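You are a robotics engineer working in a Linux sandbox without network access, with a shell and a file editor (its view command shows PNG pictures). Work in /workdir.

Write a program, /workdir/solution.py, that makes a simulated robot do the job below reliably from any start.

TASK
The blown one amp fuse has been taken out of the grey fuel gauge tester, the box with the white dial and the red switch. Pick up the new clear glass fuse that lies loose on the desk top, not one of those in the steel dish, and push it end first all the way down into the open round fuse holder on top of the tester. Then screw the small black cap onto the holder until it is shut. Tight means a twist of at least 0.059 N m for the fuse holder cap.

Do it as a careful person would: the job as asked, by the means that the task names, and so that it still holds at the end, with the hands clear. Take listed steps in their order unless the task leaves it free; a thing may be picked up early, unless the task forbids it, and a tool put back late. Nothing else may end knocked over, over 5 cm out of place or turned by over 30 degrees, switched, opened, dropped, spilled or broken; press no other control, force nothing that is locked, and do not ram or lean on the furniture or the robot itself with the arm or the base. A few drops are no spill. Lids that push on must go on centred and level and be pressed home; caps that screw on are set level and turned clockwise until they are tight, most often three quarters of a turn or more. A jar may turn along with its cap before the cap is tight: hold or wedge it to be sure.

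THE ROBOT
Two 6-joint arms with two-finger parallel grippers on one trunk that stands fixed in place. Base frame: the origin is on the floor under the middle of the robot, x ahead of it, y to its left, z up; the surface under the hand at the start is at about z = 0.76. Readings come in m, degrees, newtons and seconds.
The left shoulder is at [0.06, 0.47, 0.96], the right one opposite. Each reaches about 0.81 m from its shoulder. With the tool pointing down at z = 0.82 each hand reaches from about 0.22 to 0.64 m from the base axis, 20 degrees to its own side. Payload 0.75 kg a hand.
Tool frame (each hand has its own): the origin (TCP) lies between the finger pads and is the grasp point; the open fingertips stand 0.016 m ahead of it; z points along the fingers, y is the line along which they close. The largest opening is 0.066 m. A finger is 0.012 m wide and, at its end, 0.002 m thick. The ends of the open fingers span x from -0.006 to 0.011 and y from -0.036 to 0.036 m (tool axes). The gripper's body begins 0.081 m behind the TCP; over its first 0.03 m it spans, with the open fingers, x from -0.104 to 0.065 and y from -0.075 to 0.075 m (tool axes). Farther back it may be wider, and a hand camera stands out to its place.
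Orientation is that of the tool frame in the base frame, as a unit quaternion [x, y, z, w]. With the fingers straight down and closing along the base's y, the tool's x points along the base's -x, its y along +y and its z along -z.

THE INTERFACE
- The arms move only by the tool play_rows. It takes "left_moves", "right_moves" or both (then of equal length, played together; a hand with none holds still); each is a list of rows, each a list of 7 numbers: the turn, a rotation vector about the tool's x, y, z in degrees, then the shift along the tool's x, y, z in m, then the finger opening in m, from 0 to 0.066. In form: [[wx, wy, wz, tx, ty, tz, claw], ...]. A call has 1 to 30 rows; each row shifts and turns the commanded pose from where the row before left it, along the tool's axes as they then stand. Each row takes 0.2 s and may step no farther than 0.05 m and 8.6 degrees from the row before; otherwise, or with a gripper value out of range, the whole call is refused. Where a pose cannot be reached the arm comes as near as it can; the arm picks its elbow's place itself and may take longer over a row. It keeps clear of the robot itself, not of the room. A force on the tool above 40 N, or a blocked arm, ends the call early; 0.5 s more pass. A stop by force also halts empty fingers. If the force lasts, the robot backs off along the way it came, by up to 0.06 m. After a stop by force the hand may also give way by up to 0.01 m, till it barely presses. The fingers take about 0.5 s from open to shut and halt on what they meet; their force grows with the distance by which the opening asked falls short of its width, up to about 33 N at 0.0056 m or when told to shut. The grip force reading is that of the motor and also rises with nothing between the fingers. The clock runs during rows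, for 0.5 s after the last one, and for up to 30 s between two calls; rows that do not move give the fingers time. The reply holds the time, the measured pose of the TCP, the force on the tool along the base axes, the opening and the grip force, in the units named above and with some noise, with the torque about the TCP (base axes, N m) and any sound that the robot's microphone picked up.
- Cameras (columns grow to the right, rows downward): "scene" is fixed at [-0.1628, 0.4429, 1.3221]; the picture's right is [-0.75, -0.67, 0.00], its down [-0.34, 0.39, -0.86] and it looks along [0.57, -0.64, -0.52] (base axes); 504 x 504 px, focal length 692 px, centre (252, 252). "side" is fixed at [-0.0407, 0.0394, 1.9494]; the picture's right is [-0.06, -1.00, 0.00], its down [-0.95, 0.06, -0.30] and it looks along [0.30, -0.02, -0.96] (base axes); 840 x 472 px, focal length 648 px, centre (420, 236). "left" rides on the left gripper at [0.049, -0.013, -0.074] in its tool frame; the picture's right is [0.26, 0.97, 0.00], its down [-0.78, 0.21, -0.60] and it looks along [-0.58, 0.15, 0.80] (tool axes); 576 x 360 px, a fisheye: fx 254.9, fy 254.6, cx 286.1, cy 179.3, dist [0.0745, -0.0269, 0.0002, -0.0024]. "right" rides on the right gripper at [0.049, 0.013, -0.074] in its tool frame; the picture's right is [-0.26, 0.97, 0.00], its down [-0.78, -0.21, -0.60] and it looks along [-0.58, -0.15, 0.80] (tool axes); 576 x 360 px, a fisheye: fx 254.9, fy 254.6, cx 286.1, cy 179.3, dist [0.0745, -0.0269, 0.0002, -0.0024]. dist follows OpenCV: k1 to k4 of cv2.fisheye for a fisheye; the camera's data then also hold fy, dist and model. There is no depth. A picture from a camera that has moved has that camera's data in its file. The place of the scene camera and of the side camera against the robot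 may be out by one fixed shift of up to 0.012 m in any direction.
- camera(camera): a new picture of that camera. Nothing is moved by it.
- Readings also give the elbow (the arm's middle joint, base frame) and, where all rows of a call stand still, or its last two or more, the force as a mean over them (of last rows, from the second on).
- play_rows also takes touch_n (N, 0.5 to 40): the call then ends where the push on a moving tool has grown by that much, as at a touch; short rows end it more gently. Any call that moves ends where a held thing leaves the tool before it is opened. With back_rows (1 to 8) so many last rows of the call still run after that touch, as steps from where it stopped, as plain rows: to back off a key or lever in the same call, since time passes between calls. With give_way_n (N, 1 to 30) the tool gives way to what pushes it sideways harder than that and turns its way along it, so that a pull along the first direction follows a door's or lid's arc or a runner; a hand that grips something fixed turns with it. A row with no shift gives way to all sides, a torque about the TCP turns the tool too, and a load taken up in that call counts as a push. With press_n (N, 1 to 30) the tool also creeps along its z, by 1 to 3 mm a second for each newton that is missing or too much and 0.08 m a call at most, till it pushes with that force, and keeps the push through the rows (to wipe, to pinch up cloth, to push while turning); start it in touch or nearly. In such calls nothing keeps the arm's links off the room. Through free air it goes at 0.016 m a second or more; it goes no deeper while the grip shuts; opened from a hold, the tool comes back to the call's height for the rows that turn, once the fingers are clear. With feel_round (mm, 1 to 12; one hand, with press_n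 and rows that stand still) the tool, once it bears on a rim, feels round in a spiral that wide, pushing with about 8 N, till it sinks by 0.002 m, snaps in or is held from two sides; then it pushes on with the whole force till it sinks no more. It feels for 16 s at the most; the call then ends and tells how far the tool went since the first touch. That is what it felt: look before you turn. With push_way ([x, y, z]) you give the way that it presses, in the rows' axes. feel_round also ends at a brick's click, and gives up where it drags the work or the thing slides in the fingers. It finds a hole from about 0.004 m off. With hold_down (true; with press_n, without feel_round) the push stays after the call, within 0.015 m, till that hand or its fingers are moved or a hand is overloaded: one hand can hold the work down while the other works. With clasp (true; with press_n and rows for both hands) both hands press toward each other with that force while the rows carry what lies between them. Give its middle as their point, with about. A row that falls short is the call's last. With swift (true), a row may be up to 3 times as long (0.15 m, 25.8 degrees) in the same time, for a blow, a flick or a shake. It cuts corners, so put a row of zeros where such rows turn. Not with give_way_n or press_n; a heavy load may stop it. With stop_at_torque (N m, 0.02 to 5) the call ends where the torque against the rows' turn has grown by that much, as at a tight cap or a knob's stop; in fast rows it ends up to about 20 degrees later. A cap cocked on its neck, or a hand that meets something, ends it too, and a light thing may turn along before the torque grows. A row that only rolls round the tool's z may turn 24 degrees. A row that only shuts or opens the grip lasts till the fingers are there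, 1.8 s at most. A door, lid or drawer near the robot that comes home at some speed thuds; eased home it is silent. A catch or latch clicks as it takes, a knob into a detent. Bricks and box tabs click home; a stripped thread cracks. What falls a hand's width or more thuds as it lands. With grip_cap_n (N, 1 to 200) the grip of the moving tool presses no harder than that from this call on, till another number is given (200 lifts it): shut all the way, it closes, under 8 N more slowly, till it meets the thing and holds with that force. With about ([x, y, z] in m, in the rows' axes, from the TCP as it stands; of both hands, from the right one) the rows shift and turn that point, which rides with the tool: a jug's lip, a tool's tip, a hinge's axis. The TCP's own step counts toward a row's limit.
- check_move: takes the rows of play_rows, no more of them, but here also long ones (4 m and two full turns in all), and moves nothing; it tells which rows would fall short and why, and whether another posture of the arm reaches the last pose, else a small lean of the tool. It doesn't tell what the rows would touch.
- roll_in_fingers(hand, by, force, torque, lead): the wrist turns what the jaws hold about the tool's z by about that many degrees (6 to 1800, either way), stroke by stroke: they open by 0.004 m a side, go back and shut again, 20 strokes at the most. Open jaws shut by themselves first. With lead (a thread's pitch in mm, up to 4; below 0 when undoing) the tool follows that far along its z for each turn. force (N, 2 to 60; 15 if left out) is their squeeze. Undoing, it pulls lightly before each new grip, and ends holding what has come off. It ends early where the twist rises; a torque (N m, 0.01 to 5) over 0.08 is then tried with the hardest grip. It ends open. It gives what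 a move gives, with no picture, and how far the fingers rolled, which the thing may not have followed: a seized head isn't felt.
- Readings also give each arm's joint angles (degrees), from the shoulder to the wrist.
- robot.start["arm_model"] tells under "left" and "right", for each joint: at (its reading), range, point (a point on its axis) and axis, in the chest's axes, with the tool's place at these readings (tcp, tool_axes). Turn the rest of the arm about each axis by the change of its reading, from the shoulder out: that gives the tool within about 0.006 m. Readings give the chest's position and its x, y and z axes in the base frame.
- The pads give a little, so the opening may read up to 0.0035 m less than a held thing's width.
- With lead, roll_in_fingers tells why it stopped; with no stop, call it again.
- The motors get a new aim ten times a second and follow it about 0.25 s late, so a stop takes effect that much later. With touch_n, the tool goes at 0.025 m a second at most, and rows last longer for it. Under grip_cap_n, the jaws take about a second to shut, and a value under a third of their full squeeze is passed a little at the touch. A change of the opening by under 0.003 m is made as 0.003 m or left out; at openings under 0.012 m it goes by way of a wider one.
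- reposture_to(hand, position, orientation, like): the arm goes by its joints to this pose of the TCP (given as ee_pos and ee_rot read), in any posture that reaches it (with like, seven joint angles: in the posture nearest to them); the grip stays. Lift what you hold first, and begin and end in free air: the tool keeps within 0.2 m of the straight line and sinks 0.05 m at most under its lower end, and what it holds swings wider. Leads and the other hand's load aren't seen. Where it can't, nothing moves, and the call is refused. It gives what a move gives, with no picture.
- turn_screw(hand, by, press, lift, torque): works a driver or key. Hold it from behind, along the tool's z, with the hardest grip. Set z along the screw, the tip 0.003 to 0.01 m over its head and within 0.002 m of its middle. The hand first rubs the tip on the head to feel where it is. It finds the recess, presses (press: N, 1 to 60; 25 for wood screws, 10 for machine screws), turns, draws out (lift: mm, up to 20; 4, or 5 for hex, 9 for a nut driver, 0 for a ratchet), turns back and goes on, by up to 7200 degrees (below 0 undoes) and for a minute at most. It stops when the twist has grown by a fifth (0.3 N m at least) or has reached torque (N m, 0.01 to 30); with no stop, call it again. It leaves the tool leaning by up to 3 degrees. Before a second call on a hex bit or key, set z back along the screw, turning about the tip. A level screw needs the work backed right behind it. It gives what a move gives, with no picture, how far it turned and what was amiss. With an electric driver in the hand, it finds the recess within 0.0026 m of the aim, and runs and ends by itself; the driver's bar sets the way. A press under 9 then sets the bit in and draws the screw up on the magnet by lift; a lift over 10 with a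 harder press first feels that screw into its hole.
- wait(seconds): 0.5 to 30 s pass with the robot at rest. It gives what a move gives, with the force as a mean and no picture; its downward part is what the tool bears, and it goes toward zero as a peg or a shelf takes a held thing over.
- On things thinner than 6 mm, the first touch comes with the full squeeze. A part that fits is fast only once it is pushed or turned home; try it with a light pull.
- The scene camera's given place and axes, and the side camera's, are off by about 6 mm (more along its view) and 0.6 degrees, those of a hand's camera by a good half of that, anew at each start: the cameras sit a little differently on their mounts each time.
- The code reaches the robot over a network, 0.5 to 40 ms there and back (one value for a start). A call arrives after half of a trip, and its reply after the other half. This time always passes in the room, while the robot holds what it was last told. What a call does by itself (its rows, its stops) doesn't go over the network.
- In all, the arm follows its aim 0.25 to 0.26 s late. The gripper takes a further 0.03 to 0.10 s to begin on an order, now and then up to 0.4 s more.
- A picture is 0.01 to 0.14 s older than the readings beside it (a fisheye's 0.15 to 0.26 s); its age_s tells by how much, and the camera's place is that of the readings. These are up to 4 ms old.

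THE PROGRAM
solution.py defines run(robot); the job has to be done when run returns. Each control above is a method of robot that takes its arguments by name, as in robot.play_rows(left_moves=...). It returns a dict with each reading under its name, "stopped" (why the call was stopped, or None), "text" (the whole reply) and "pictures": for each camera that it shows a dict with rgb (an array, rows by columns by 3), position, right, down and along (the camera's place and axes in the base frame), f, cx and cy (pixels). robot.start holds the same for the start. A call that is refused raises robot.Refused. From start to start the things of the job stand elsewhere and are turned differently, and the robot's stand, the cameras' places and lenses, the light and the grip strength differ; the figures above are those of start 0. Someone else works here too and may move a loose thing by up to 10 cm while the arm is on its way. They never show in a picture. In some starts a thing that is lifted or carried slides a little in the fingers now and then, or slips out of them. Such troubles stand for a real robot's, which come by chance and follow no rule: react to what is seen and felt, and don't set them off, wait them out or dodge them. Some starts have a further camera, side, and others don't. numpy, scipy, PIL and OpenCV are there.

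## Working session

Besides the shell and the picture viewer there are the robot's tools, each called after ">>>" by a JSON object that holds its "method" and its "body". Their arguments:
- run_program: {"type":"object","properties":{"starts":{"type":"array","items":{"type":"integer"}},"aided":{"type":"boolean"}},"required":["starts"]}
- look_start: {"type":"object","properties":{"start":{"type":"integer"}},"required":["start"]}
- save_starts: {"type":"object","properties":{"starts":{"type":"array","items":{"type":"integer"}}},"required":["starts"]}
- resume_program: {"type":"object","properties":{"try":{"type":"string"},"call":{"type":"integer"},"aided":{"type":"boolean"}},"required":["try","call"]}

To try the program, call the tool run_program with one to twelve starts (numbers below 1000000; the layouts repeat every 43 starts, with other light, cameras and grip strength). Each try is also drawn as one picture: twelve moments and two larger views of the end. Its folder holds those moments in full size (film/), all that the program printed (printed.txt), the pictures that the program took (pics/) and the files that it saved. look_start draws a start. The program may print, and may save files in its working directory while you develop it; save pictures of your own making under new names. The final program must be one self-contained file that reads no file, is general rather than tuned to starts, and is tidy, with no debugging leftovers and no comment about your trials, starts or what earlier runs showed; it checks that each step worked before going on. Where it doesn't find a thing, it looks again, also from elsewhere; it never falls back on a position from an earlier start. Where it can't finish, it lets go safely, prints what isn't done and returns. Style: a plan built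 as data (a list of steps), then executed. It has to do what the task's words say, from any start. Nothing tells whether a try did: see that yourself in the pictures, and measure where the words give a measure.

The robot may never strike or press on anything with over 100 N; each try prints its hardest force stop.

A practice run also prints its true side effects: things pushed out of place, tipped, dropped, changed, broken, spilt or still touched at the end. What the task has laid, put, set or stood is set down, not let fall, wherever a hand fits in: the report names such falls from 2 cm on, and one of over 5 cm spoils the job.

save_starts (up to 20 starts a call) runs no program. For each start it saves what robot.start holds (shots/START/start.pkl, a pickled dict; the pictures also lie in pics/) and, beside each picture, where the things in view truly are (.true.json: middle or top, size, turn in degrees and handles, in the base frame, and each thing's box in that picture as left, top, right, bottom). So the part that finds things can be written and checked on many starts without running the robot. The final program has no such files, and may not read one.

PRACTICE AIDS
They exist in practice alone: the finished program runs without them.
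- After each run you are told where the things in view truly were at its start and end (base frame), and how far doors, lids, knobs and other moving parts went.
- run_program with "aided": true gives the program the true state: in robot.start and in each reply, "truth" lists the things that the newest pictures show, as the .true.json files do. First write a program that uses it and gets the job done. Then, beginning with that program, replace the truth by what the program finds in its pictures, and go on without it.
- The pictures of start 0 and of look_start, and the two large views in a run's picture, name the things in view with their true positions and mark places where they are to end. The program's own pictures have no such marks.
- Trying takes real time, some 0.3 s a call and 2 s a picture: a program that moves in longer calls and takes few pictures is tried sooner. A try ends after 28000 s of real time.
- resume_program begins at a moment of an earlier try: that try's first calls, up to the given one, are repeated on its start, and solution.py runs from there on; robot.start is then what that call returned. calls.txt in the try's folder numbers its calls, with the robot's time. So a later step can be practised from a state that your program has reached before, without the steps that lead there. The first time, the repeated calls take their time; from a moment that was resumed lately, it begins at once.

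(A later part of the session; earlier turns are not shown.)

```bash
cd /workdir && cat parts/50_arm.py parts/60_bench.py
```

```text
# ---------------------------------------------------------------- an arm

def edges(corners):
    """The corners of a convex body and points on the lines between them."""
    return np.unique([a + share * (b - a) for a, b in product(corners, corners) for share in (0, 0.25, 0.5)], axis=0)


FINGER = np.array([[8.6, 0, 16], [-1.8, 0, 16], [8.6, 2, 16], [-1.8, 2, 16], [19, 33, -40], [-15, 33, -40],
                   [20, 0, -66], [-16, 0, -66], [20, 36, -66], [-16, 36, -66]]) * MM
FINGER_SKIN = edges(FINGER)[edges(FINGER)[:, 2] > -0.045]
# the faces of the fingers' rail, the camera and the bracket opposite it
HAND_SKIN = np.concatenate([level_grid(np.array([x, 0, z]), half_x, half_y, 15).reshape(-1, 3) * MM
                            for x, z, half_x, half_y in ((0, -81, 30, 75), (50, -68, 15, 30), (-74, -81, 30, 30), (-130, -120, 0, 30))])


def fingers(points, opening):
    return [(points + [0, opening / 2, 0]) * [1, side, 1] for side in (1, -1)]


def hand_skin(position, axes, opening):
    return np.concatenate([HAND_SKIN, *fingers(FINGER_SKIN, opening)]) @ axes.T + position


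class Arm:
    """Moves one arm. Poses are true ones: the readings corrected by what the calibration has found."""

    # doubt about the joints' zeros, the links' sag, and the camera's turn and shift on its mount
    SPREAD = np.r_[np.array([1.5, 0.8, 1, 2.5, 2, 2.5]) * DEG, 0.03, 0.06, 0.06, [0.3 * DEG] * 3, [3 * MM] * 3]
    READING_NOISE = np.r_[[0.1 * MM] * 3, [0.06 * DEG] * 3]

    def __init__(self, robot, hand):
        self.robot, self.hand = robot, hand
        self.model = Kinematics(hand, robot.start)
        self.faults = np.zeros(len(self.SPREAD))
        self.note(robot.start)
        self.aim, self.claw, self.load = self.joints, min(self.opening, WIDE_OPEN), 0.0
        view, (position, axes) = View(robot.start["pictures"][hand]), self.model.pose(self.joints)
        self.mount = (view.position - position) @ axes, axes.T @ view.axes

    def note(self, reply):
        self.reply = reply
        self.opening, self.push = reply[self.hand + "_opening"], reply[self.hand + "_contact_force"][2]
        coarse = self.model.from_reading(reply[self.hand + "_joint angles"])
        (position, axes), slopes = self.model.pose(coarse), self.model.slopes(coarse) / self.READING_NOISE
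        turned = Rotation.from_quat(reply[self.hand + "_ee_rot"]).as_matrix()
        errors = np.r_[reply[self.hand + "_ee_pos"] - position, turn_between(axes, turned)] / self.READING_NOISE
        self.joints = coarse + np.linalg.solve(slopes @ slopes.T + np.eye(6) / (0.04 * DEG) ** 2, slopes @ errors)

    def bend(self, joints, faults):
        return faults[:6] + np.r_[0, 0, faults[6:9] * self.model.levers(joints), 0]

    def pose(self, joints=None):
        joints = self.joints if joints is None else joints
        return self.model.pose(joints + self.bend(joints, self.faults))

    def posture(self, position, axes, near=None, stretch=False):
        """Readings at which the tool truly has a pose."""
        joints = self.model.joints(position, axes, near, stretch)
        return None if joints is None else joints - self.bend(joints, self.faults)

    def ease(self, joints):
        """How far a posture stays from the joints' stops, a stretched or folded elbow and a straight wrist."""
        if joints is None:
            return -1.0
        stops = np.minimum(joints - self.model.limits[:, 0], self.model.limits[:, 1] - joints)
        return min(stops.min(), joints[2] - 26 * DEG, 142 * DEG - joints[2], abs(joints[4]) - 8 * DEG)

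    def camera(self, joints, faults):
        position, axes = self.model.pose(joints + self.bend(joints, faults))
        return position + axes @ (self.mount[0] + faults[12:]), axes @ turn(faults[9:12]) @ self.mount[1]

    def view(self, picture, joints, opening):
        """A picture of the hand's camera, placed at a posture and with the fingers marked."""
        view = View(picture)
        view.position, view.axes = self.camera(joints, self.faults)
        position, axes = self.pose(joints)
        for finger in fingers(FINGER, opening):
            view.hide(finger @ axes.T + position, 2)
        return view

    def look(self):
        self.note(self.robot.wait(seconds=0.5))
        return self.view(self.robot.camera(camera=self.hand)["pictures"][self.hand], self.joints, self.opening)

    def would_see(self, joints, points):
        return self.view(self.robot.start["pictures"][self.hand], joints, self.claw).sample(points)[1]

    def play(self, postures):
        """Plays a row for each posture. Rows are steps from the robot's own aim, of which self.aim is a copy."""
        poses = [self.model.pose(joints) for joints in [self.aim, *postures]]
        rows = [np.r_[turn_between(a, b) @ a / DEG, (q - p) @ a, self.claw].tolist() for (p, a), (q, b) in zip(poses, poses[1:])]
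        reply = self.robot.play_rows(**{self.hand + "_moves": rows})
        self.note(reply)
        self.aim = self.joints
        if reply["stopped"]:
            raise Stopped(f"the {self.hand} arm was stopped: {reply['stopped']}")
        if "out of reach" in reply["text"]:
            self.note(self.robot.reposture_to(hand=self.hand, position=reply[self.hand + "_ee_pos"],
                                              orientation=reply[self.hand + "_ee_rot"], like=reply[self.hand + "_joint angles"]))
            raise Short(f"the {self.hand} arm fell short")
        self.aim = postures[-1]

    def follow(self, postures):
        """Passes through postures, in steps and calls no longer than the robot takes."""
        path = [self.aim]
        for goal in postures:
            (p, a), (q, b) = self.model.pose(path[-1]), self.model.pose(goal)
            steps = int(max(np.linalg.norm(q - p) / 0.04, np.linalg.norm(turn_between(a, b)) / (8 * DEG))) + 1
            path.extend(np.linspace(path[-1], goal, steps + 1)[1:])
        for first in range(1, len(path), 30):
            self.play(path[first:first + 30])

    def sweep(self, route, pace):
        """Follows a route of postures, a function of 0 to 1, in rows of about equal length."""
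        shares = np.linspace(0, 1, 61)
        postures = np.array([route(share) for share in shares])
        poses = [self.model.pose(joints) for joints in postures]
        cost = np.cumsum([0] + [max(np.linalg.norm(q - p) / 0.025, np.linalg.norm(turn_between(a, b)) / (7 * DEG),
                                    np.abs(change).max() / (9 * DEG), 1e-6)
                                for (p, a), (q, b), change in zip(poses, poses[1:], np.diff(postures, axis=0))])
        steps = np.interp(np.linspace(0, cost[-1], int(cost[-1] / pace) + 2)[1:], cost, shares)
        self.follow([route(share) for share in steps])

    def headroom(self, joints):
        return hand_skin(*self.pose(joints), self.claw)[:, 2].min()

    def arc(self, start, goal):
        """A route by the joints that keeps the hand, and what hangs from it, over the tester."""
        least = min(self.headroom(start), self.headroom(goal), SAFE_Z + self.load) - 2 * MM
        for rise in np.arange(0, 40, 2) * DEG:
            def route(share):
                return start + (goal - start) * share - [0, rise * 4 * share * (1 - share), 0, 0, 0, 0]
            if all(self.headroom(route(share)) > least for share in np.linspace(0.05, 0.95, 19)):
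                break
        return route

    def travel(self, goal):
        """Goes to a posture, or as near as the robot allows.

        Friction alone can trip the force stop of an outstretched arm; it then goes on slowly.
        """
        for pace in (1.0, 0.5):
            try:
                return self.sweep(self.arc(self.aim, goal), pace)
            except Short:
                continue
            except Stopped:
                if pace < 1 or self.joints[2] > 65 * DEG or "force" not in self.reply["stopped"]:
                    raise

    def glide(self, position, axes, stride=0.006, unwind=False):
        """Moves the aim straight on by as much as the hand is short of a pose.

        With unwind the shoulder, which friction holds far longer than the other joints, first gets its lead.
        """
        start, (now, turned), base = self.joints, self.pose(), self.aim.copy()
        twist = turn_between(turned, axes)
        rows = int(max(np.linalg.norm(position - now) / stride, np.linalg.norm(twist) / (5 * DEG))) + 1
        changes = [self.posture(now + share * (position - now), turn(share * twist) @ turned, start, True) - start
                   for share in np.arange(1, rows + 1) / rows]
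        outreach = flat(self.model.links(start)[1] - self.model.shoulder)
        if unwind and changes[-1][1] > 0:
            base[1] = max(base[1], start[1] + 0.9 * DEG * outreach)
        elif unwind:
            base[1] = min(base[1], start[1] - 3.4 * DEG * outreach)
        self.follow([base] * unwind + [base + change for change in changes])

    def lift(self, height):
        position, axes = self.pose()
        self.glide(position + height * UP, axes, 0.008, unwind=True)

    def aloft(self, position, axes):
        """A position at a safe height over a pose, drawn in toward the shoulder as far as the reach demands."""
        position = position + max(SAFE_Z + self.load - hand_skin(position, axes, self.claw)[:, 2].min(), 0) * UP
        inward = heading(bearing(self.model.shoulder - position))
        for _ in range(40):
            joints = self.posture(position, axes)
            if joints is not None and joints[2] > 36 * DEG:
                break
            position = position + 5 * MM * inward
        return position

    def approach(self, position, axes):
        """Comes to a pose from above."""
        self.travel(self.posture(self.aloft(position, axes), axes, stretch=True))
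        self.glide(position, axes, 0.015)

    def withdraw(self):
        """Draws the hand straight up out of its work, and on to a safe height."""
        if self.headroom(self.joints) < SAFE_Z - 0.01:
            for _ in range(3):
                self.lift(0.01)
            position, axes = self.pose()
            self.glide(self.aloft(position, axes), axes, 0.015)

    def lead(self):
        """How far the aim lies under the hand, which tells how hard the hand presses."""
        return self.pose()[0][2] - self.pose(self.aim)[0][2]

    def shift(self, step):
        """Moves the aim without turning it, which shakes the hand least."""
        position, axes = self.model.pose(self.aim)
        self.follow([self.model.joints(position + step, axes, self.aim, True)])

    def where(self, point):
        position, axes = self.pose()
        return position + axes @ point

    def lower(self, point, goal, axes, gate, patience=2.5 * MM):
        """Lets a point of the tool down a plumb line to a goal, feeling for a touch from the height gate on.

        Returns False if the hand comes to bear on something before.
        """
        self.glide(at_height(goal, max(gate + 0.02, self.where(point)[2] - 0.012)) - axes @ point, axes, unwind=True)
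        leads, last = [], np.inf
        for _ in range(70):
            now = self.where(point)
            above, off = now[2] - gate, goal - now
            if off[2] > -0.5 * MM:
                return True
            if len(leads) > 3 and self.lead() > np.median(leads) + 4 * patience:
                return False
            if above > 2 * MM or len(leads) < 3:
                leads.append(self.lead())
            elif self.lead() > max(leads[-8:]) + patience:
                return False
            share = 0.4 if above > 2 * MM else 0.3 * (now[2] < last - 0.5 * MM)
            self.shift(at_height(share * off, -np.clip(0.13 * above, 1.4 * MM, 5 * MM)))
            last = now[2]
        raise Setback(f"the {self.hand} hand does not come down")

    def grip(self, opening):
        self.claw = min(opening, WIDE_OPEN)
        self.play([self.aim] * 2)

    def park(self):
        waist = self.aim[0] / 2
        self.travel(self.model.joints(self.model.shoulder + 0.22 * heading(waist) + 0.12 * UP, tool_axes(waist)))


# ---------------------------------------------------------------- what is where

class Thing:
    """The fuse or the cap. Its axis points to the end that meets the holder; face is the radius of the other end."""

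    def __init__(self, name, length, radius, face, spot, measure):
        self.name, self.length, self.radius, self.face = name, length, radius, face
        self.spot, self.measure = spot, measure
        self.middle = self.axis = None
        self.ruled_out, self.tumbled = [], False

    def shows_in(self, view):
        """Whether a picture shows the cap's body, or the fuse's metal ends, where they are thought to be."""
        length = FUSE_END if self.name == "fuse" else self.length
        bodies = [cylinder(self.middle + side * self.axis * (self.length - length) / 2, self.axis, self.radius, length)
                  for side in (1, -1)]
        return settle(lambda x: np.mean([view.contrast(body + np.r_[x, 0]) for body in bodies]), 4 * MM, MM)[0] > 0.38


class Bench:
    """Finds and measures the tester, the fuse and the cap."""

    # the tester's body, dial, switch, socket and battery: x and y from the holder and height over the panel, in mm
    BLOCKS = np.array([((-125, -24, -99), (23, 60, 0)), ((-121, -12, -99), (-58, 50, 5)), ((-52, -7, -99), (-30, 7, 9)),
                       ((-22, 29, -99), (8, 51, 20)), ((-111, 59, -99), (-83, 83, 10))]) * MM
    # front and top of the platform that carries the arms, with the margin that the robot itself keeps
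    PLATFORM = np.array([0.2, 0.85])
    MAP_STEP = 4 * MM

    def __init__(self, robot):
        self.robot, self.panel = robot, Panel()
        self.arms = [Arm(robot, hand) for hand in HANDS]
        self.fuse = Thing("fuse", FUSE_LENGTH, FUSE_RADIUS, FUSE_FACE, spot_fuses, measure_fuse)
        self.cap = Thing("cap", CAP_HEIGHT, CAP_RADIUS, CAP_FACE, spot_caps, measure_cap)
        self.views = [View(picture) for picture in robot.start["pictures"].values()]
        self.middle = np.mean([arm.model.shoulder for arm in self.arms], 0) + [0.33, 0, 0]
        self.desk = level_grid(at_height(self.middle, DESK_Z), 0.45, 0.45, self.MAP_STEP)
        self.room = np.zeros(self.desk.shape[:2])
        self.holder = self.yaw = self.working = None
        self.calibrated = []

    def panel_middle(self):
        return self.holder + about_z(self.yaw) @ Panel.MIDDLE

    def distance(self, points):
        """From the tester and the robot's own platform to the nearest of some points."""
        local = ((points - self.holder) @ about_z(self.yaw))[:, None]
        gaps = np.maximum(np.maximum(self.BLOCKS[:, 0] - local, local - self.BLOCKS[:, 1]), 0)
        return min(np.linalg.norm(gaps, axis=-1).min(), flat(np.maximum(points[:, ::2] - self.PLATFORM, 0)).min())

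    def room_at(self, point):
        """How far the desk is known to be bare round a point."""
        column, row = np.clip((point - self.desk[0, 0])[:2] / self.MAP_STEP, 0, len(self.room) - 1).round().astype(int)
        return self.room[row, column]

    def map_desk(self, views):
        self.room = np.max([self.room] + [bare_wood(view, self.desk, self.MAP_STEP) for view in views], 0)

    def overview(self):
        """Pictures of the fixed cameras, with the arms out of their way."""
        for arm in self.arms:
            arm.park()
        return [View(self.robot.camera(camera=name)["pictures"][name]) for name in self.robot.start["pictures"] if name not in HANDS]

    def find_tester(self, views):
        score, holder, yaw = max((self.panel.search(view, self.middle, 0.45, np.arange(0, 360, 8) * DEG, 3 * MM)
                                  for view in views), key=lambda found: found[0])
        if score < 0.2:
            raise Setback("the tester is not to be seen")
        self.holder, self.yaw = holder, yaw

    def plausible(self, thing, place):
        """Whether a place lies beside the tester, within reach of an arm, and has not been looked at in vain."""
        return (self.distance(place[None]) > 0 and flat(place - self.holder) < 0.45
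                and any(flat(place - arm.model.shoulder) < 0.7 for arm in self.arms)
                and all(flat(place - other) > 0.025 for other in thing.ruled_out))

    def guess(self, thing, views):
        """Takes the place on which the pictures agree best for that of a thing."""
        clues = [clue for view in views for clue in thing.spot(view, self.middle, 0.38, 1.6 * MM) if self.plausible(thing, clue[1])]
        if not clues:
            raise Setback(f"the {thing.name} is not to be seen")
        _, thing.middle, thing.axis = max(clues, key=lambda clue: 0.01 * clue[0] + sum(
            score ** 2 for score, middle, _ in clues if flat(middle - clue[1]) < 0.03))

    def vantage_points(self, arm, target):
        """Postures at a safe height from which a hand's camera sees a point over the fingertips."""
        eye, postures = arm.mount[0], []
        sight = np.array([22, 0, 16]) * MM - eye
        for yaw, lean in product(np.arange(0, 360, 15) * DEG, np.array([0, 22, -22, 45, -45]) * DEG):
            axes = tool_axes(yaw, lean)
            ray = axes @ sight / -(axes @ sight)[2]
            height = max(SAFE_Z + arm.load - hand_skin(-axes @ eye, axes, WIDE_OPEN)[:, 2].min() - target[2],
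                         0.15 / np.linalg.norm(ray))
            joints = arm.posture(target - height * ray - axes @ eye, axes)
            if arm.ease(joints) > 5 * DEG and joints[2] > 42 * DEG and abs(joints[3]) < 70 * DEG and flat(ray) < 1.3:
                postures.append(joints)
        return postures

    def views_of(self, arm, target, most=3):
        """Pictures of a point from different sides, the steepest first, each taken only when it is asked for."""
        options = sorted(self.vantage_points(arm, target), key=lambda q: flat(arm.camera(q, arm.faults)[0] - target)
                         + 0.02 * abs(q[3]) + 0.01 * np.abs(q - arm.aim).max())
        for _ in range(most):
            if options:
                arm.travel(options[0])
                view = arm.look()
                options = [q for q in options if flat(arm.camera(q, arm.faults)[0] - view.position) > 0.05]
                yield view

    def see_panel(self, view, least, reach, swing):
        """The marks of the panel that a picture shows, and their pixels."""
        yaws = self.yaw + np.arange(-swing, swing + 1, 3) * DEG
        guesses = [(self.holder, self.yaw), self.panel.search(view, self.panel_middle(), reach, yaws, 1.5 * MM)[1:]]
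        points, pixels = max((self.panel.follow(view, holder, yaw, 0.01)[2:] for holder, yaw in guesses if yaw is not None),
                             key=lambda found: len(found[0]))
        return (points, pixels) if len(points) >= least else None

    def track(self, view, least=3, reach=0.02, swing=12):
        """Corrects the tester's place by a picture of a calibrated hand, and tells whether that showed it."""
        found = self.see_panel(view, least, reach, swing)
        if found:
            x = fit(lambda x: (view.pixels(found[0] @ about_z(self.yaw + x[3]).T + self.holder + x[:3]) - found[1]) / 0.3,
                    np.array([0.1, 0.1, 0.5 * MM, 0.5]))
            self.holder, self.yaw = self.holder + x[:3], self.yaw + x[3]
        return bool(found)

    def sight_tester(self, arm):
        """Measures the tester from above, wherever it may have been moved."""
        if not any(self.track(view, 5, 0.12, 45) for view in self.views_of(arm, self.panel_middle())):
            self.find_tester(self.overview())
            if not any(self.track(view, 5, 0.05) for view in self.views_of(arm, self.panel_middle())):
                raise Setback("the tester is not where it was")

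    def use(self, arm):
        """Gives an arm the bench to itself, calibrated. Each arm has its own measure of where things are."""
        if arm is self.working and arm in self.calibrated:
            return
        if self.working not in (None, arm):
            self.working.park()
        self.working, before, views = arm, self.holder, []
        if arm in self.calibrated:
            self.sight_tester(arm)
        else:
            views = self.calibrate(arm)
        shift = at_height(self.holder - before, 0) * (flat(self.holder - before) < 0.05)
        self.desk, self.fuse.middle, self.cap.middle = (place + shift for place in (self.desk, self.fuse.middle, self.cap.middle))
        self.map_desk(views)

    def calibrate(self, arm):
        """Fits the arm's faults and the tester's place to pictures of the panel from many postures; returns the pictures."""
        options, route = self.vantage_points(arm, self.panel_middle()), [arm.aim]
        weights = np.array([3, 3, 3, 1.5, 1.5, 1])
        for _ in range(12 * bool(options)):
            route.append(max(options, key=lambda q: min(np.linalg.norm(weights * (q - other)) for other in route)))
        route, shots, misfits = route[1:], [], []
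        while route and len(shots) + len(route) >= 7:
            arm.travel(route.pop(int(np.argmin([np.abs(q - arm.aim).max() for q in route]))))
            view = arm.look()
            found = self.see_panel(view, 5, 0.04 if shots else 0.07, 15)
            if found:
                shots.append((view, arm.joints, *found))
                misfits = self.adjust(arm, shots)
        while len(shots) >= 7 and max(misfits) > 1:
            shots.pop(np.argmax(misfits))
            misfits = self.adjust(arm, shots)
        if len(shots) < 11:
            print(f"calibrated {arm.hand}", len(shots), np.round(max(misfits, default=0), 2))
        if len(shots) < 7:
            arm.faults = 0 * arm.faults
            self.find_tester(self.overview())
            raise Setback(f"the {arm.hand} arm could not be calibrated")
        self.calibrated.append(arm)
        return [shot[0] for shot in shots]

    def adjust(self, arm, shots):
        """Fits faults and tester to the pictures so far; returns each picture's misfit in pixels."""
        def errors(x):
            for view, joints, points, pixels in shots:
                view.position, view.axes = arm.camera(joints, x[4:])
                yield view.pixels(points @ about_z(self.yaw + x[3]).T + holder + x[:3]) - pixels

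        holder = at_height(self.holder, PANEL_Z)
        x = fit(lambda x: np.concatenate(list(errors(x))) / 0.5, np.r_[0.02, 0.02, MM, 0.1, arm.SPREAD], np.r_[np.zeros(4), arm.faults])
        misfits = [flat(error).mean() for error in errors(x)]
        self.holder, self.yaw, arm.faults = holder + x[:3], self.yaw + x[3], x[4:]
        return misfits

    def confirm(self, arm, thing):
        """Measures a thing from close above. It is there if two pictures agree, which they do not on a gleam."""
        sightings = []
        for view in self.views_of(arm, thing.middle, 4):
            found = thing.measure(view, thing.middle, 0.045)
            if found:
                for middle, axis in sightings:
                    if flat(middle - found[0]) < 4 * MM and abs(axis @ found[1]) > 0.97:
                        thing.middle, thing.axis = middle, axis
                        return True
                sightings.append(found)
        return False

    def orient_cap(self, arm):
        """Finds which end of the cap is open, by a slanting look at one of them."""
        cap, way = self.cap, heading(bearing(self.cap.axis))
        arm.travel(max(self.vantage_points(arm, cap.middle), default=arm.aim,
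                       key=lambda q: abs((arm.camera(q, arm.faults)[0] - cap.middle) @ way)))
        view = arm.look()
        facing = cap.axis * np.sign((view.position - cap.middle) @ cap.axis)
        cap.axis = facing if hollow(view, cap.middle + facing * CAP_HEIGHT / 2, facing) else -facing

    def search(self, thing):
        """Looks afresh for a thing that is not where it was thought to be, from other places each time."""
        thing.ruled_out.append(thing.middle)
        tries = len(thing.ruled_out)
        places = [thing.ruled_out[0] + 0.07 * min(tries, 2) * heading(angle + tries) for angle in np.arange(0, 360, 120) * DEG]
        views = [view for place in places for view in self.views_of(self.working, place, 1)]
        self.guess(thing, views + self.overview())
```

```bash
cd /workdir && cat parts/10_geometry.py parts/20_views.py parts/40_finders.py
```

```text
"""Puts the new fuse into the fuel gauge tester and screws the holder's cap on.

Each arm first calibrates itself on the tester's printed panel, because the motor readings are degrees off.
Fuse and cap are then measured with the hand cameras, and are passed from arm to arm by way of the desk
where one arm cannot reach both them and the holder. Lengths are in metres, angles in radians.
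"""
from collections import namedtuple
from itertools import product

import cv2
import numpy as np
from scipy.spatial.transform import Rotation

MM = 0.001
DEG = np.pi / 180
UP = np.array([0.0, 0.0, 1.0])
HANDS = ("left", "right")

DESK_Z = 0.76
PANEL_Z = DESK_Z + 0.05
FUSE_LENGTH, FUSE_RADIUS, FUSE_FACE, FUSE_END = 32 * MM, 3.2 * MM, 2.9 * MM, 6 * MM
CAP_HEIGHT, CAP_RADIUS, CAP_FACE = 20 * MM, 8.5 * MM, 7.3 * MM
FUSE_TOP, CAP_SEAT = 16 * MM, 2 * MM  # over the panel: the top of a fuse that is home, and the rim of the loose cap
SAFE_Z = DESK_Z + 0.11
WIDE_OPEN = 0.066


class Setback(Exception):
    """A step did not work out, but may be tried again."""


class Stopped(Setback):
    """The robot has ended a move early."""


class Short(Setback):
    """The robot has kept a hand from going where it was sent."""


class Moved(Setback):
    """Something is no longer where the step had planned for it."""


class Undone(Setback):
    """What the step before should have left is not there."""


# ---------------------------------------------------------------- geometry

def turn(vector):
    return cv2.Rodrigues(np.asarray(vector, float))[0]


def turn_between(start, end):
    """Rotation vector, in base axes, that takes one orientation to another."""
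    return Rotation.from_matrix(end @ start.T).as_rotvec()


def about_y(angle):
    c, s = np.cos(angle), np.sin(angle)
    return np.array([[c, 0, s], [0, 1, 0], [-s, 0, c]])


def about_z(angle):
    c, s = np.cos(angle), np.sin(angle)
    return np.array([[c, -s, 0], [s, c, 0], [0, 0, 1]])


def heading(yaw):
    return np.array([np.cos(yaw), np.sin(yaw), 0.0])


def bearing(vector):
    return np.arctan2(vector[1], vector[0])


def wrapped(angle):
    return (angle + np.pi) % (2 * np.pi) - np.pi


def flat(vector):
    return np.hypot(vector[..., 0], vector[..., 1])


def at_height(point, z):
    return np.array([point[0], point[1], z])


def tool_axes(yaw, lean=0.0):
    """Fingers down, the camera looking toward yaw; a positive lean points the fingers that way too."""
    return about_z(yaw) @ about_y(np.pi - lean)


def level_grid(centre, half_x, half_y, step):
    """Points of a level rectangle, as rows (along y) by columns (along x)."""
    nx, ny = round(half_x / step), round(half_y / step)
    x, y = np.meshgrid(np.arange(-nx, nx + 1) * step, np.arange(-ny, ny + 1) * step)
    return np.stack([x, y, np.zeros_like(x)], -1) + centre


def fit(errors, spread, start=None, rounds=8):
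    """Robust least squares. Errors come as rows in units of their noise; spread is the parameters' own doubt."""
    x = np.zeros(len(spread)) if start is None else np.array(start, float)
    for _ in range(rounds):
        e = errors(x)
        size = np.linalg.norm(e, axis=-1, keepdims=True)
        weight = (1 + (size / max(2, 2 * np.median(size) if size.size else 0)) ** 2) ** -0.5
        slopes = np.array([((errors(x + 1e-6 * unit) - e) * weight).ravel() * 1e6 for unit in np.eye(len(x))])
        change = np.linalg.solve(slopes @ slopes.T + np.diag(spread ** -2.0), slopes @ (e * weight).ravel() + x / spread ** 2)
        x -= change
        if np.abs(change).max() < 2e-5:
            break
    return x


# ---------------------------------------------------------------- the arms' kinematics

class Kinematics:
    """Waist, shoulder, elbow and a three-joint wrist, with the angles of the left arm mirrored."""

    UPPER_ARM = np.array([0.05955, 0.0, 0.3])
    FOREARM, HAND = 0.3, 0.1997
    USED = [0, 1, 3, 4, 5, 6]

    def __init__(self, hand, start):
        model = start["arm_model"][hand]
        self.sense = np.array([1, 1, 1, 1, 1, 1] if hand == "right" else [-1, 1, 1, -1, 1, -1])
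        self.shoulder = np.array(start["chest position"]).round(3) + model["point"][1]
        self.limits = np.sort(np.array(model["range"])[self.USED] * self.sense[:, None]) * DEG

    def from_reading(self, angles):
        return np.array(angles)[self.USED] * self.sense * DEG

    def links(self, q):
        """Elbow, wrist, and the axes of the forearm and of the tool."""
        upper = about_z(q[0]) @ about_y(q[1])
        fore = upper @ about_y(q[2])
        elbow = self.shoulder + upper @ self.UPPER_ARM
        return elbow, elbow + fore[:, 2] * self.FOREARM, fore, fore @ about_z(q[3]) @ about_y(q[4]) @ about_z(q[5])

    def pose(self, q):
        _, wrist, _, axes = self.links(q)
        return wrist + axes[:, 2] * self.HAND, axes

    def slopes(self, q):
        """For each joint, how the tool shifts and turns with it."""
        elbow, wrist, fore, axes = self.links(q)
        spindles = np.array([UP, fore[:, 1], fore[:, 1], fore[:, 2], fore @ heading(q[3] + np.pi / 2), axes[:, 2]])
        pivots = np.array([self.shoulder, self.shoulder, elbow, wrist, wrist, wrist])
        return np.c_[np.cross(spindles, wrist + axes[:, 2] * self.HAND - pivots), spindles]

    def levers(self, q):
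        """Lever arms of the hand's weight about elbow, forearm and wrist, which the links sag with."""
        elbow, wrist, fore, axes = self.links(q)
        weight = wrist + 0.08 * axes[:, 2] - 0.015 * axes[:, 0]
        pitch = fore @ heading(q[3] + np.pi / 2)
        return np.array([(weight - point) @ [axis[1], -axis[0], 0]
                         for point, axis in ((elbow, fore[:, 1]), (wrist, fore[:, 2]), (wrist, pitch))])

    def joints(self, position, axes, near=None, stretch=False):
        """The posture with the elbow up for a pose of the tool. Beyond reach: None, or the arm stretched toward it."""
        wrist = position - axes[:, 2] * self.HAND - self.shoulder
        upper, crank = np.linalg.norm(self.UPPER_ARM), np.arctan2(self.UPPER_ARM[0], self.UPPER_ARM[2])
        cosine = (wrist @ wrist - upper ** 2 - self.FOREARM ** 2) / (2 * upper * self.FOREARM)
        if abs(cosine) > 1 and not stretch:
            return None
        cosine = np.clip(cosine, -1, 1)
        bend, waist = np.arccos(cosine), bearing(wrist)
        lift = np.arctan2(flat(wrist), wrist[2]) - np.arctan2(self.FOREARM * np.sin(bend), upper + self.FOREARM * cosine)
        m = (about_z(waist) @ about_y(lift + bend)).T @ axes
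        postures = [np.array([waist, lift - crank, bend + crank, np.arctan2(s * m[1, 2], s * m[0, 2]),
                              s * np.arccos(np.clip(m[2, 2], -1, 1)), np.arctan2(s * m[2, 1], -s * m[2, 0])])
                    for s in (1, -1)]
        return postures[0] if near is None else min(postures, key=lambda q: np.abs(q - near).sum())


# ---------------------------------------------------------------- pictures

class View:
    """A picture and where it was taken from."""

    def __init__(self, picture):
        self.rgb = np.asarray(picture["rgb"], np.float32)
        self.focal = np.array([picture["f"], picture.get("fy", picture["f"])])
        self.centre = np.array([picture["cx"], picture["cy"]])
        self.fisheye = np.array(picture["dist"]) if picture.get("model") == "fisheye" else None
        self.position = np.array(picture["position"], float)
        self.axes = Rotation.from_matrix(np.array([picture[k] for k in ("right", "down", "along")]).T).as_matrix()
        self.clear = np.ones(self.rgb.shape[:2], np.uint8)
        if self.fisheye is not None:
            rows, columns = np.indices(self.clear.shape)
            self.clear[np.hypot(columns - self.centre[0], rows - self.centre[1]) > 1.08 * self.focal[0]] = 0

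    def project(self, local):
        """Pixels of points that are given in the camera's own axes."""
        if self.fisheye is None:
            return self.centre + self.focal * local[..., :2] / np.maximum(local[..., 2:], 1e-6)
        radius = flat(local)[..., None] + 1e-12
        angle = np.minimum(np.arctan2(radius, local[..., 2:]), 1.5)
        bent = angle * np.polyval(np.r_[self.fisheye[::-1], 1], angle ** 2)
        return self.centre + self.focal * local[..., :2] * bent / radius

    def pixels(self, points):
        return self.project((points - self.position) @ self.axes)

    def sample(self, points, image=None):
        """Colours at a grid of points in the room, and which of them the picture shows."""
        where = np.clip(self.pixels(points), -9, 9999).astype(np.float32)
        colours = cv2.remap(self.rgb if image is None else image, where, None, cv2.INTER_LINEAR,
                            borderMode=cv2.BORDER_REPLICATE)
        return colours, cv2.remap(self.clear, where, None, cv2.INTER_NEAREST) > 0

    def outline(self, points):
        """The convex outline of a body in the picture."""
        return cv2.convexHull(np.clip(self.pixels(points), -3000, 3000).astype(np.float32))[:, 0]

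    def hide(self, points, margin=4):
        """Marks the part of the picture that a convex body covers."""
        outline = self.outline(points).round().astype(np.int32)
        cv2.fillConvexPoly(self.clear, outline, 0)
        cv2.polylines(self.clear, [outline], True, 0, 2 * margin)

    def border(self, points):
        """Evenly spaced pixels on the outline of a convex body, and the way out at each."""
        ring = self.outline(points)
        ring = np.r_[ring, ring[:1]]
        run = np.r_[0, np.cumsum(flat(np.diff(ring, axis=0)))]
        ring = np.stack([np.interp(np.linspace(0, run[-1], 90, endpoint=False), run, c) for c in ring.T], -1)
        along = np.roll(ring, -1, 0) - np.roll(ring, 1, 0)
        return ring, along[:, ::-1] * [1, -1] / flat(along)[:, None]

    def tones(self, *pixels):
        return np.log(cv2.remap(self.rgb, np.array(pixels, np.float32), None, cv2.INTER_LINEAR) + 12)

    def contrast(self, points):
        """How strong an edge runs along the outline of a convex body."""
        ring, out = self.border(points)
        outer, inner = self.tones(ring + out, ring - out)
        return np.tanh(np.linalg.norm(outer - inner, axis=-1) / 0.6).mean()

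    def evenness(self, points):
        """How well a flat face, which is all of one tone, stands out from what surrounds it."""
        ring, out = self.border(points)
        middle = ring.mean(0)
        outer, *inner = self.tones(ring + out, *[middle + share * (ring - out - middle) for share in (1, 0.7, 0.35)])
        tone, spread = np.mean(inner, (0, 1)), np.linalg.norm(np.std(inner, (0, 1)))
        return np.tanh(np.linalg.norm(outer - tone, axis=-1) / (2 * spread + 0.15)).mean()


def settle(score, reach, step):
    """The highest value of a function of two offsets within a reach, and these offsets."""
    offsets = np.zeros(2)
    for half, stride in ((reach, step), (step, step / 4)):
        grid = level_grid(0, *np.broadcast_to(half, 2), stride)[..., :2].reshape(-1, 2) + offsets
        scores = [score(cell) for cell in grid]
        offsets = grid[np.argmax(scores)]
    return max(scores), offsets


def blurred(image, sigma):
    return cv2.GaussianBlur(image, (0, 0), sigma)


def summit(scores):
    """Height of a score map's peak and its offset (x, y) from the middle, between the cells."""
    y, x = np.unravel_index(np.argmax(scores), scores.shape)
    if not (0 < y < scores.shape[0] - 1 and 0 < x < scores.shape[1] - 1):
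        return -1.0, np.zeros(2)
    m = scores[y - 1:y + 2, x - 1:x + 2].astype(float)
    mixed = (m[2, 2] + m[0, 0] - m[2, 0] - m[0, 2]) / 4
    bend = -np.array([[m[1, 2] + m[1, 0] - 2 * m[1, 1], mixed], [mixed, m[2, 1] + m[0, 1] - 2 * m[1, 1]]])
    shift = np.linalg.lstsq(bend, [(m[1, 2] - m[1, 0]) / 2, (m[2, 1] - m[0, 1]) / 2], rcond=None)[0]
    return m[1, 1], np.array([x, y]) - (np.array(scores.shape[::-1]) - 1) / 2 + np.clip(shift, -1, 1)


# ---------------------------------------------------------------- fuse and cap

def standing(axis):
    return abs(axis[2]) > 0.7


def at_rest(axis):
    """The direction in which a thing ends up when it is let go on the desk."""
    return np.sign(axis[2]) * UP if standing(axis) else heading(bearing(axis))


def crosswise(axis):
    """Two directions that are square to an axis and to each other."""
    across = np.cross(axis, np.eye(3)[np.argmin(np.abs(axis))])
    return np.array([across, np.cross(axis, across)]) / np.linalg.norm(across)


def cylinder(middle, axis, radius, length):
    """Points on the two rims of a cylinder."""
    angles = np.arange(32) * np.pi / 16
    rim = radius * np.c_[np.cos(angles), np.sin(angles)] @ crosswise(axis)
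    return middle + np.r_[rim - axis * length / 2, rim + axis * length / 2]


def unlike_wood(view, points, step, span):
    """How grey (0 to 1) and how dark each point of a level grid is against the wood within a span round it."""
    colours, shown = view.sample(points)
    logs = np.log(colours + 6)
    maps = np.dstack([logs[..., 0] - logs[..., 2] + 0.5, logs[..., 0] - 2, logs[..., 0]])
    usual = cv2.medianBlur(np.clip(maps * 70, 0, 255).astype(np.uint8), round(span / step) // 2 * 2 + 1) / 70
    warmth = usual[..., 0] - 0.5
    grey = (usual[..., 0] - maps[..., 0]) / np.maximum(warmth, 0.45)
    return grey.astype(np.float32), (usual[..., 1] - maps[..., 1]).astype(np.float32), warmth, shown


def bare_wood(view, points, step):
    """For each point of a level grid, how far round it a picture shows nothing but desk top."""
    colours, shown = view.sample(points)
    logs = np.log(blurred(colours, 0.7) + 6)
    tint = np.dstack([logs[..., :1] - logs[..., 1:], logs[..., 0] - 2.8])
    warm = shown & (tint[..., 1] > 0.4) & (tint[..., 2] > 0.8)
    if not warm.any():
        return np.zeros(shown.shape)
    wood = shown & (np.abs(tint / np.median(tint[warm], 0) - 1) < 0.6).all(-1)
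    return cv2.distanceTransform(np.pad(wood, 1).astype(np.uint8), cv2.DIST_L2, 3)[1:-1, 1:-1] * step


def peaks(scores, least, apart, most=4):
    """Row and column of the highest cells of a map that lie some cells apart."""
    scores, found = scores.copy(), []
    while len(found) < most and scores.max() > least:
        y, x = np.unravel_index(np.argmax(scores), scores.shape)
        found.append((y, x))
        cv2.circle(scores, (int(x), int(y)), round(apart), 0, -1)
    return found


def spot_fuses(view, middle, reach, step):
    """Pairs of metal ends with bare wood all round, best first: score, middle and direction."""
    points = level_grid(at_height(middle, DESK_Z + FUSE_RADIUS), reach + 0.03, reach + 0.03, step)
    grey, dark, warmth, shown = unlike_wood(view, points, step, 0.021)
    metal = blurred((grey - np.maximum(dark, 0)) * (shown & (warmth > 0.2)), 1.6 * MM / step)
    clutter = np.where(shown, np.abs(blurred(grey, MM / step)) + 0.2 * np.abs(dark) + (warmth < 0.2), 0.15).astype(np.float32)
    offsets, half = level_grid(0, 0.028, 0.028, step), (FUSE_LENGTH - FUSE_END) / 2
    yaws, scores = np.arange(0, 180, 7.5) * DEG, []
    for yaw in yaws:
        along = heading(yaw)
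        ends = [cv2.warpAffine(metal, np.c_[np.eye(2), side * half / step * along[:2]], metal.shape[::-1]) for side in (1, -1)]
        gap = flat(offsets - np.clip(offsets @ along, -half, half)[..., None] * along)
        ring = ((gap > 8 * MM) & (gap < 14 * MM)).astype(np.float32)
        scores.append(np.minimum(*ends) - 2 * np.sqrt(np.abs(cv2.filter2D(clutter ** 2, -1, ring / ring.sum()))))
    best, which = np.max(scores, 0), np.argmax(scores, 0)
    return [(best[cell], points[cell], heading(yaws[which[cell]])) for cell in peaks(best, 0.02, 0.02 / step)]


def spot_caps(view, middle, reach, step):
    """Dark or grey patches of the cap's size with bare wood all round, best first: score, middle and direction."""
    points = level_grid(at_height(middle, DESK_Z + CAP_HEIGHT / 2), reach + 0.04, reach + 0.04, step)
    grey, dark, warmth, shown = unlike_wood(view, points, step, 0.055)
    colours = view.sample(points)[0]
    black = np.clip(np.maximum(grey, dark), 0, 1) * shown * (colours.min(-1) < 225)
    clutter = np.where(shown, np.maximum(black, (warmth < 0.1) & (colours[..., 0] < 200)), 0.3).astype(np.float32)
    body = np.zeros((2 * round(0.06 / step) + 1,) * 2, np.float32)
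    found = []
    for cell in peaks(blurred(black, 4 * MM / step) - 1.5 * blurred(clutter, 20 * MM / step), 0.2, 0.02 / step, 8):
        rims = cylinder(points[cell], UP, CAP_RADIUS, CAP_HEIGHT) - view.position
        shade = rims * (points[cell] - view.position)[2] / rims[:, 2:] + view.position - points[cell]
        corners = cv2.convexHull((shade[:, :2] / step + len(body) // 2).round().astype(np.int32))
        inside = cv2.fillConvexPoly(0 * body, corners, 1)
        gap = cv2.distanceTransform((inside == 0).astype(np.uint8), cv2.DIST_L2, 3) * step
        ring = ((gap > 2 * MM) & (gap < 10 * MM)).astype(np.float32)
        scores = cv2.filter2D(black, -1, inside / inside.sum()) - 2 * cv2.filter2D(clutter, -1, ring / ring.sum())
        scores[flat(points - points[cell]) > 0.01] = 0
        found += [(scores[best], points[best], -UP) for best in peaks(scores, 0.15, 1, 1)]
    return sorted(found, key=lambda item: -item[0])


def measure_fuse(view, middle, reach):
    """Middle and direction of a fuse that lies near a point, or None."""
    found = spot_fuses(view, middle, reach, 0.8 * MM)
    if not found or found[0][0] < 0.12:
        return None
    _, middle, along = found[0]
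    ends = []
    for side in (1, -1):
        guess = middle + side * along * (FUSE_LENGTH - FUSE_END) / 2
        points = level_grid(guess, 0.018, 0.018, 0.4 * MM)
        grey = unlike_wood(view, points, 0.4 * MM, 0.021)[0]
        weight = np.clip(grey - 0.25, 0, 0.3) * (flat(points - guess) < 6 * MM) + 1e-6
        ends.append((points * weight[..., None]).sum((0, 1)) / weight.sum())
    return np.mean(ends, 0), heading(bearing(ends[0] - ends[1]))


def measure_cap(view, middle, reach):
    """Middle and direction of a cap that stands or lies near a point, or None."""
    found = spot_caps(view, middle, reach, 1.2 * MM)
    if not found or found[0][0] < 0.36:
        return None
    fits = []
    for axis in [-UP] + [heading(yaw) for yaw in np.arange(0, 180, 10) * DEG]:
        middle = at_height(found[0][1], DESK_Z + (CAP_HEIGHT / 2 if standing(axis) else CAP_RADIUS))
        body = cylinder(middle, axis, CAP_RADIUS, CAP_HEIGHT)
        contrast, offset = settle(lambda x: view.contrast(body + np.r_[x, 0]), 4 * MM, (0.6 if standing(axis) else 1) * MM)
        fits.append((contrast + 0.03 * standing(axis), middle + np.r_[offset, 0], axis))
    contrast, middle, axis = max(fits, key=lambda item: item[0])
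    return (middle, axis) if contrast > 0.43 else None


def hollow(view, face, axis):
    """Whether an end face of the cap shows the dark bore."""
    def score(offset):
        circles = [cylinder(face + offset @ crosswise(axis), axis, radius, 0) for radius in (5.9 * MM, 3 * MM)]
        rim, bore = view.tones(*map(view.pixels, circles)).mean(-1)
        return np.percentile(rim - bore, 25)

    print("hollow", settle(score, 2.5 * MM, 0.5 * MM))
    return settle(score, 2.5 * MM, 0.5 * MM)[0] > 0.18
```

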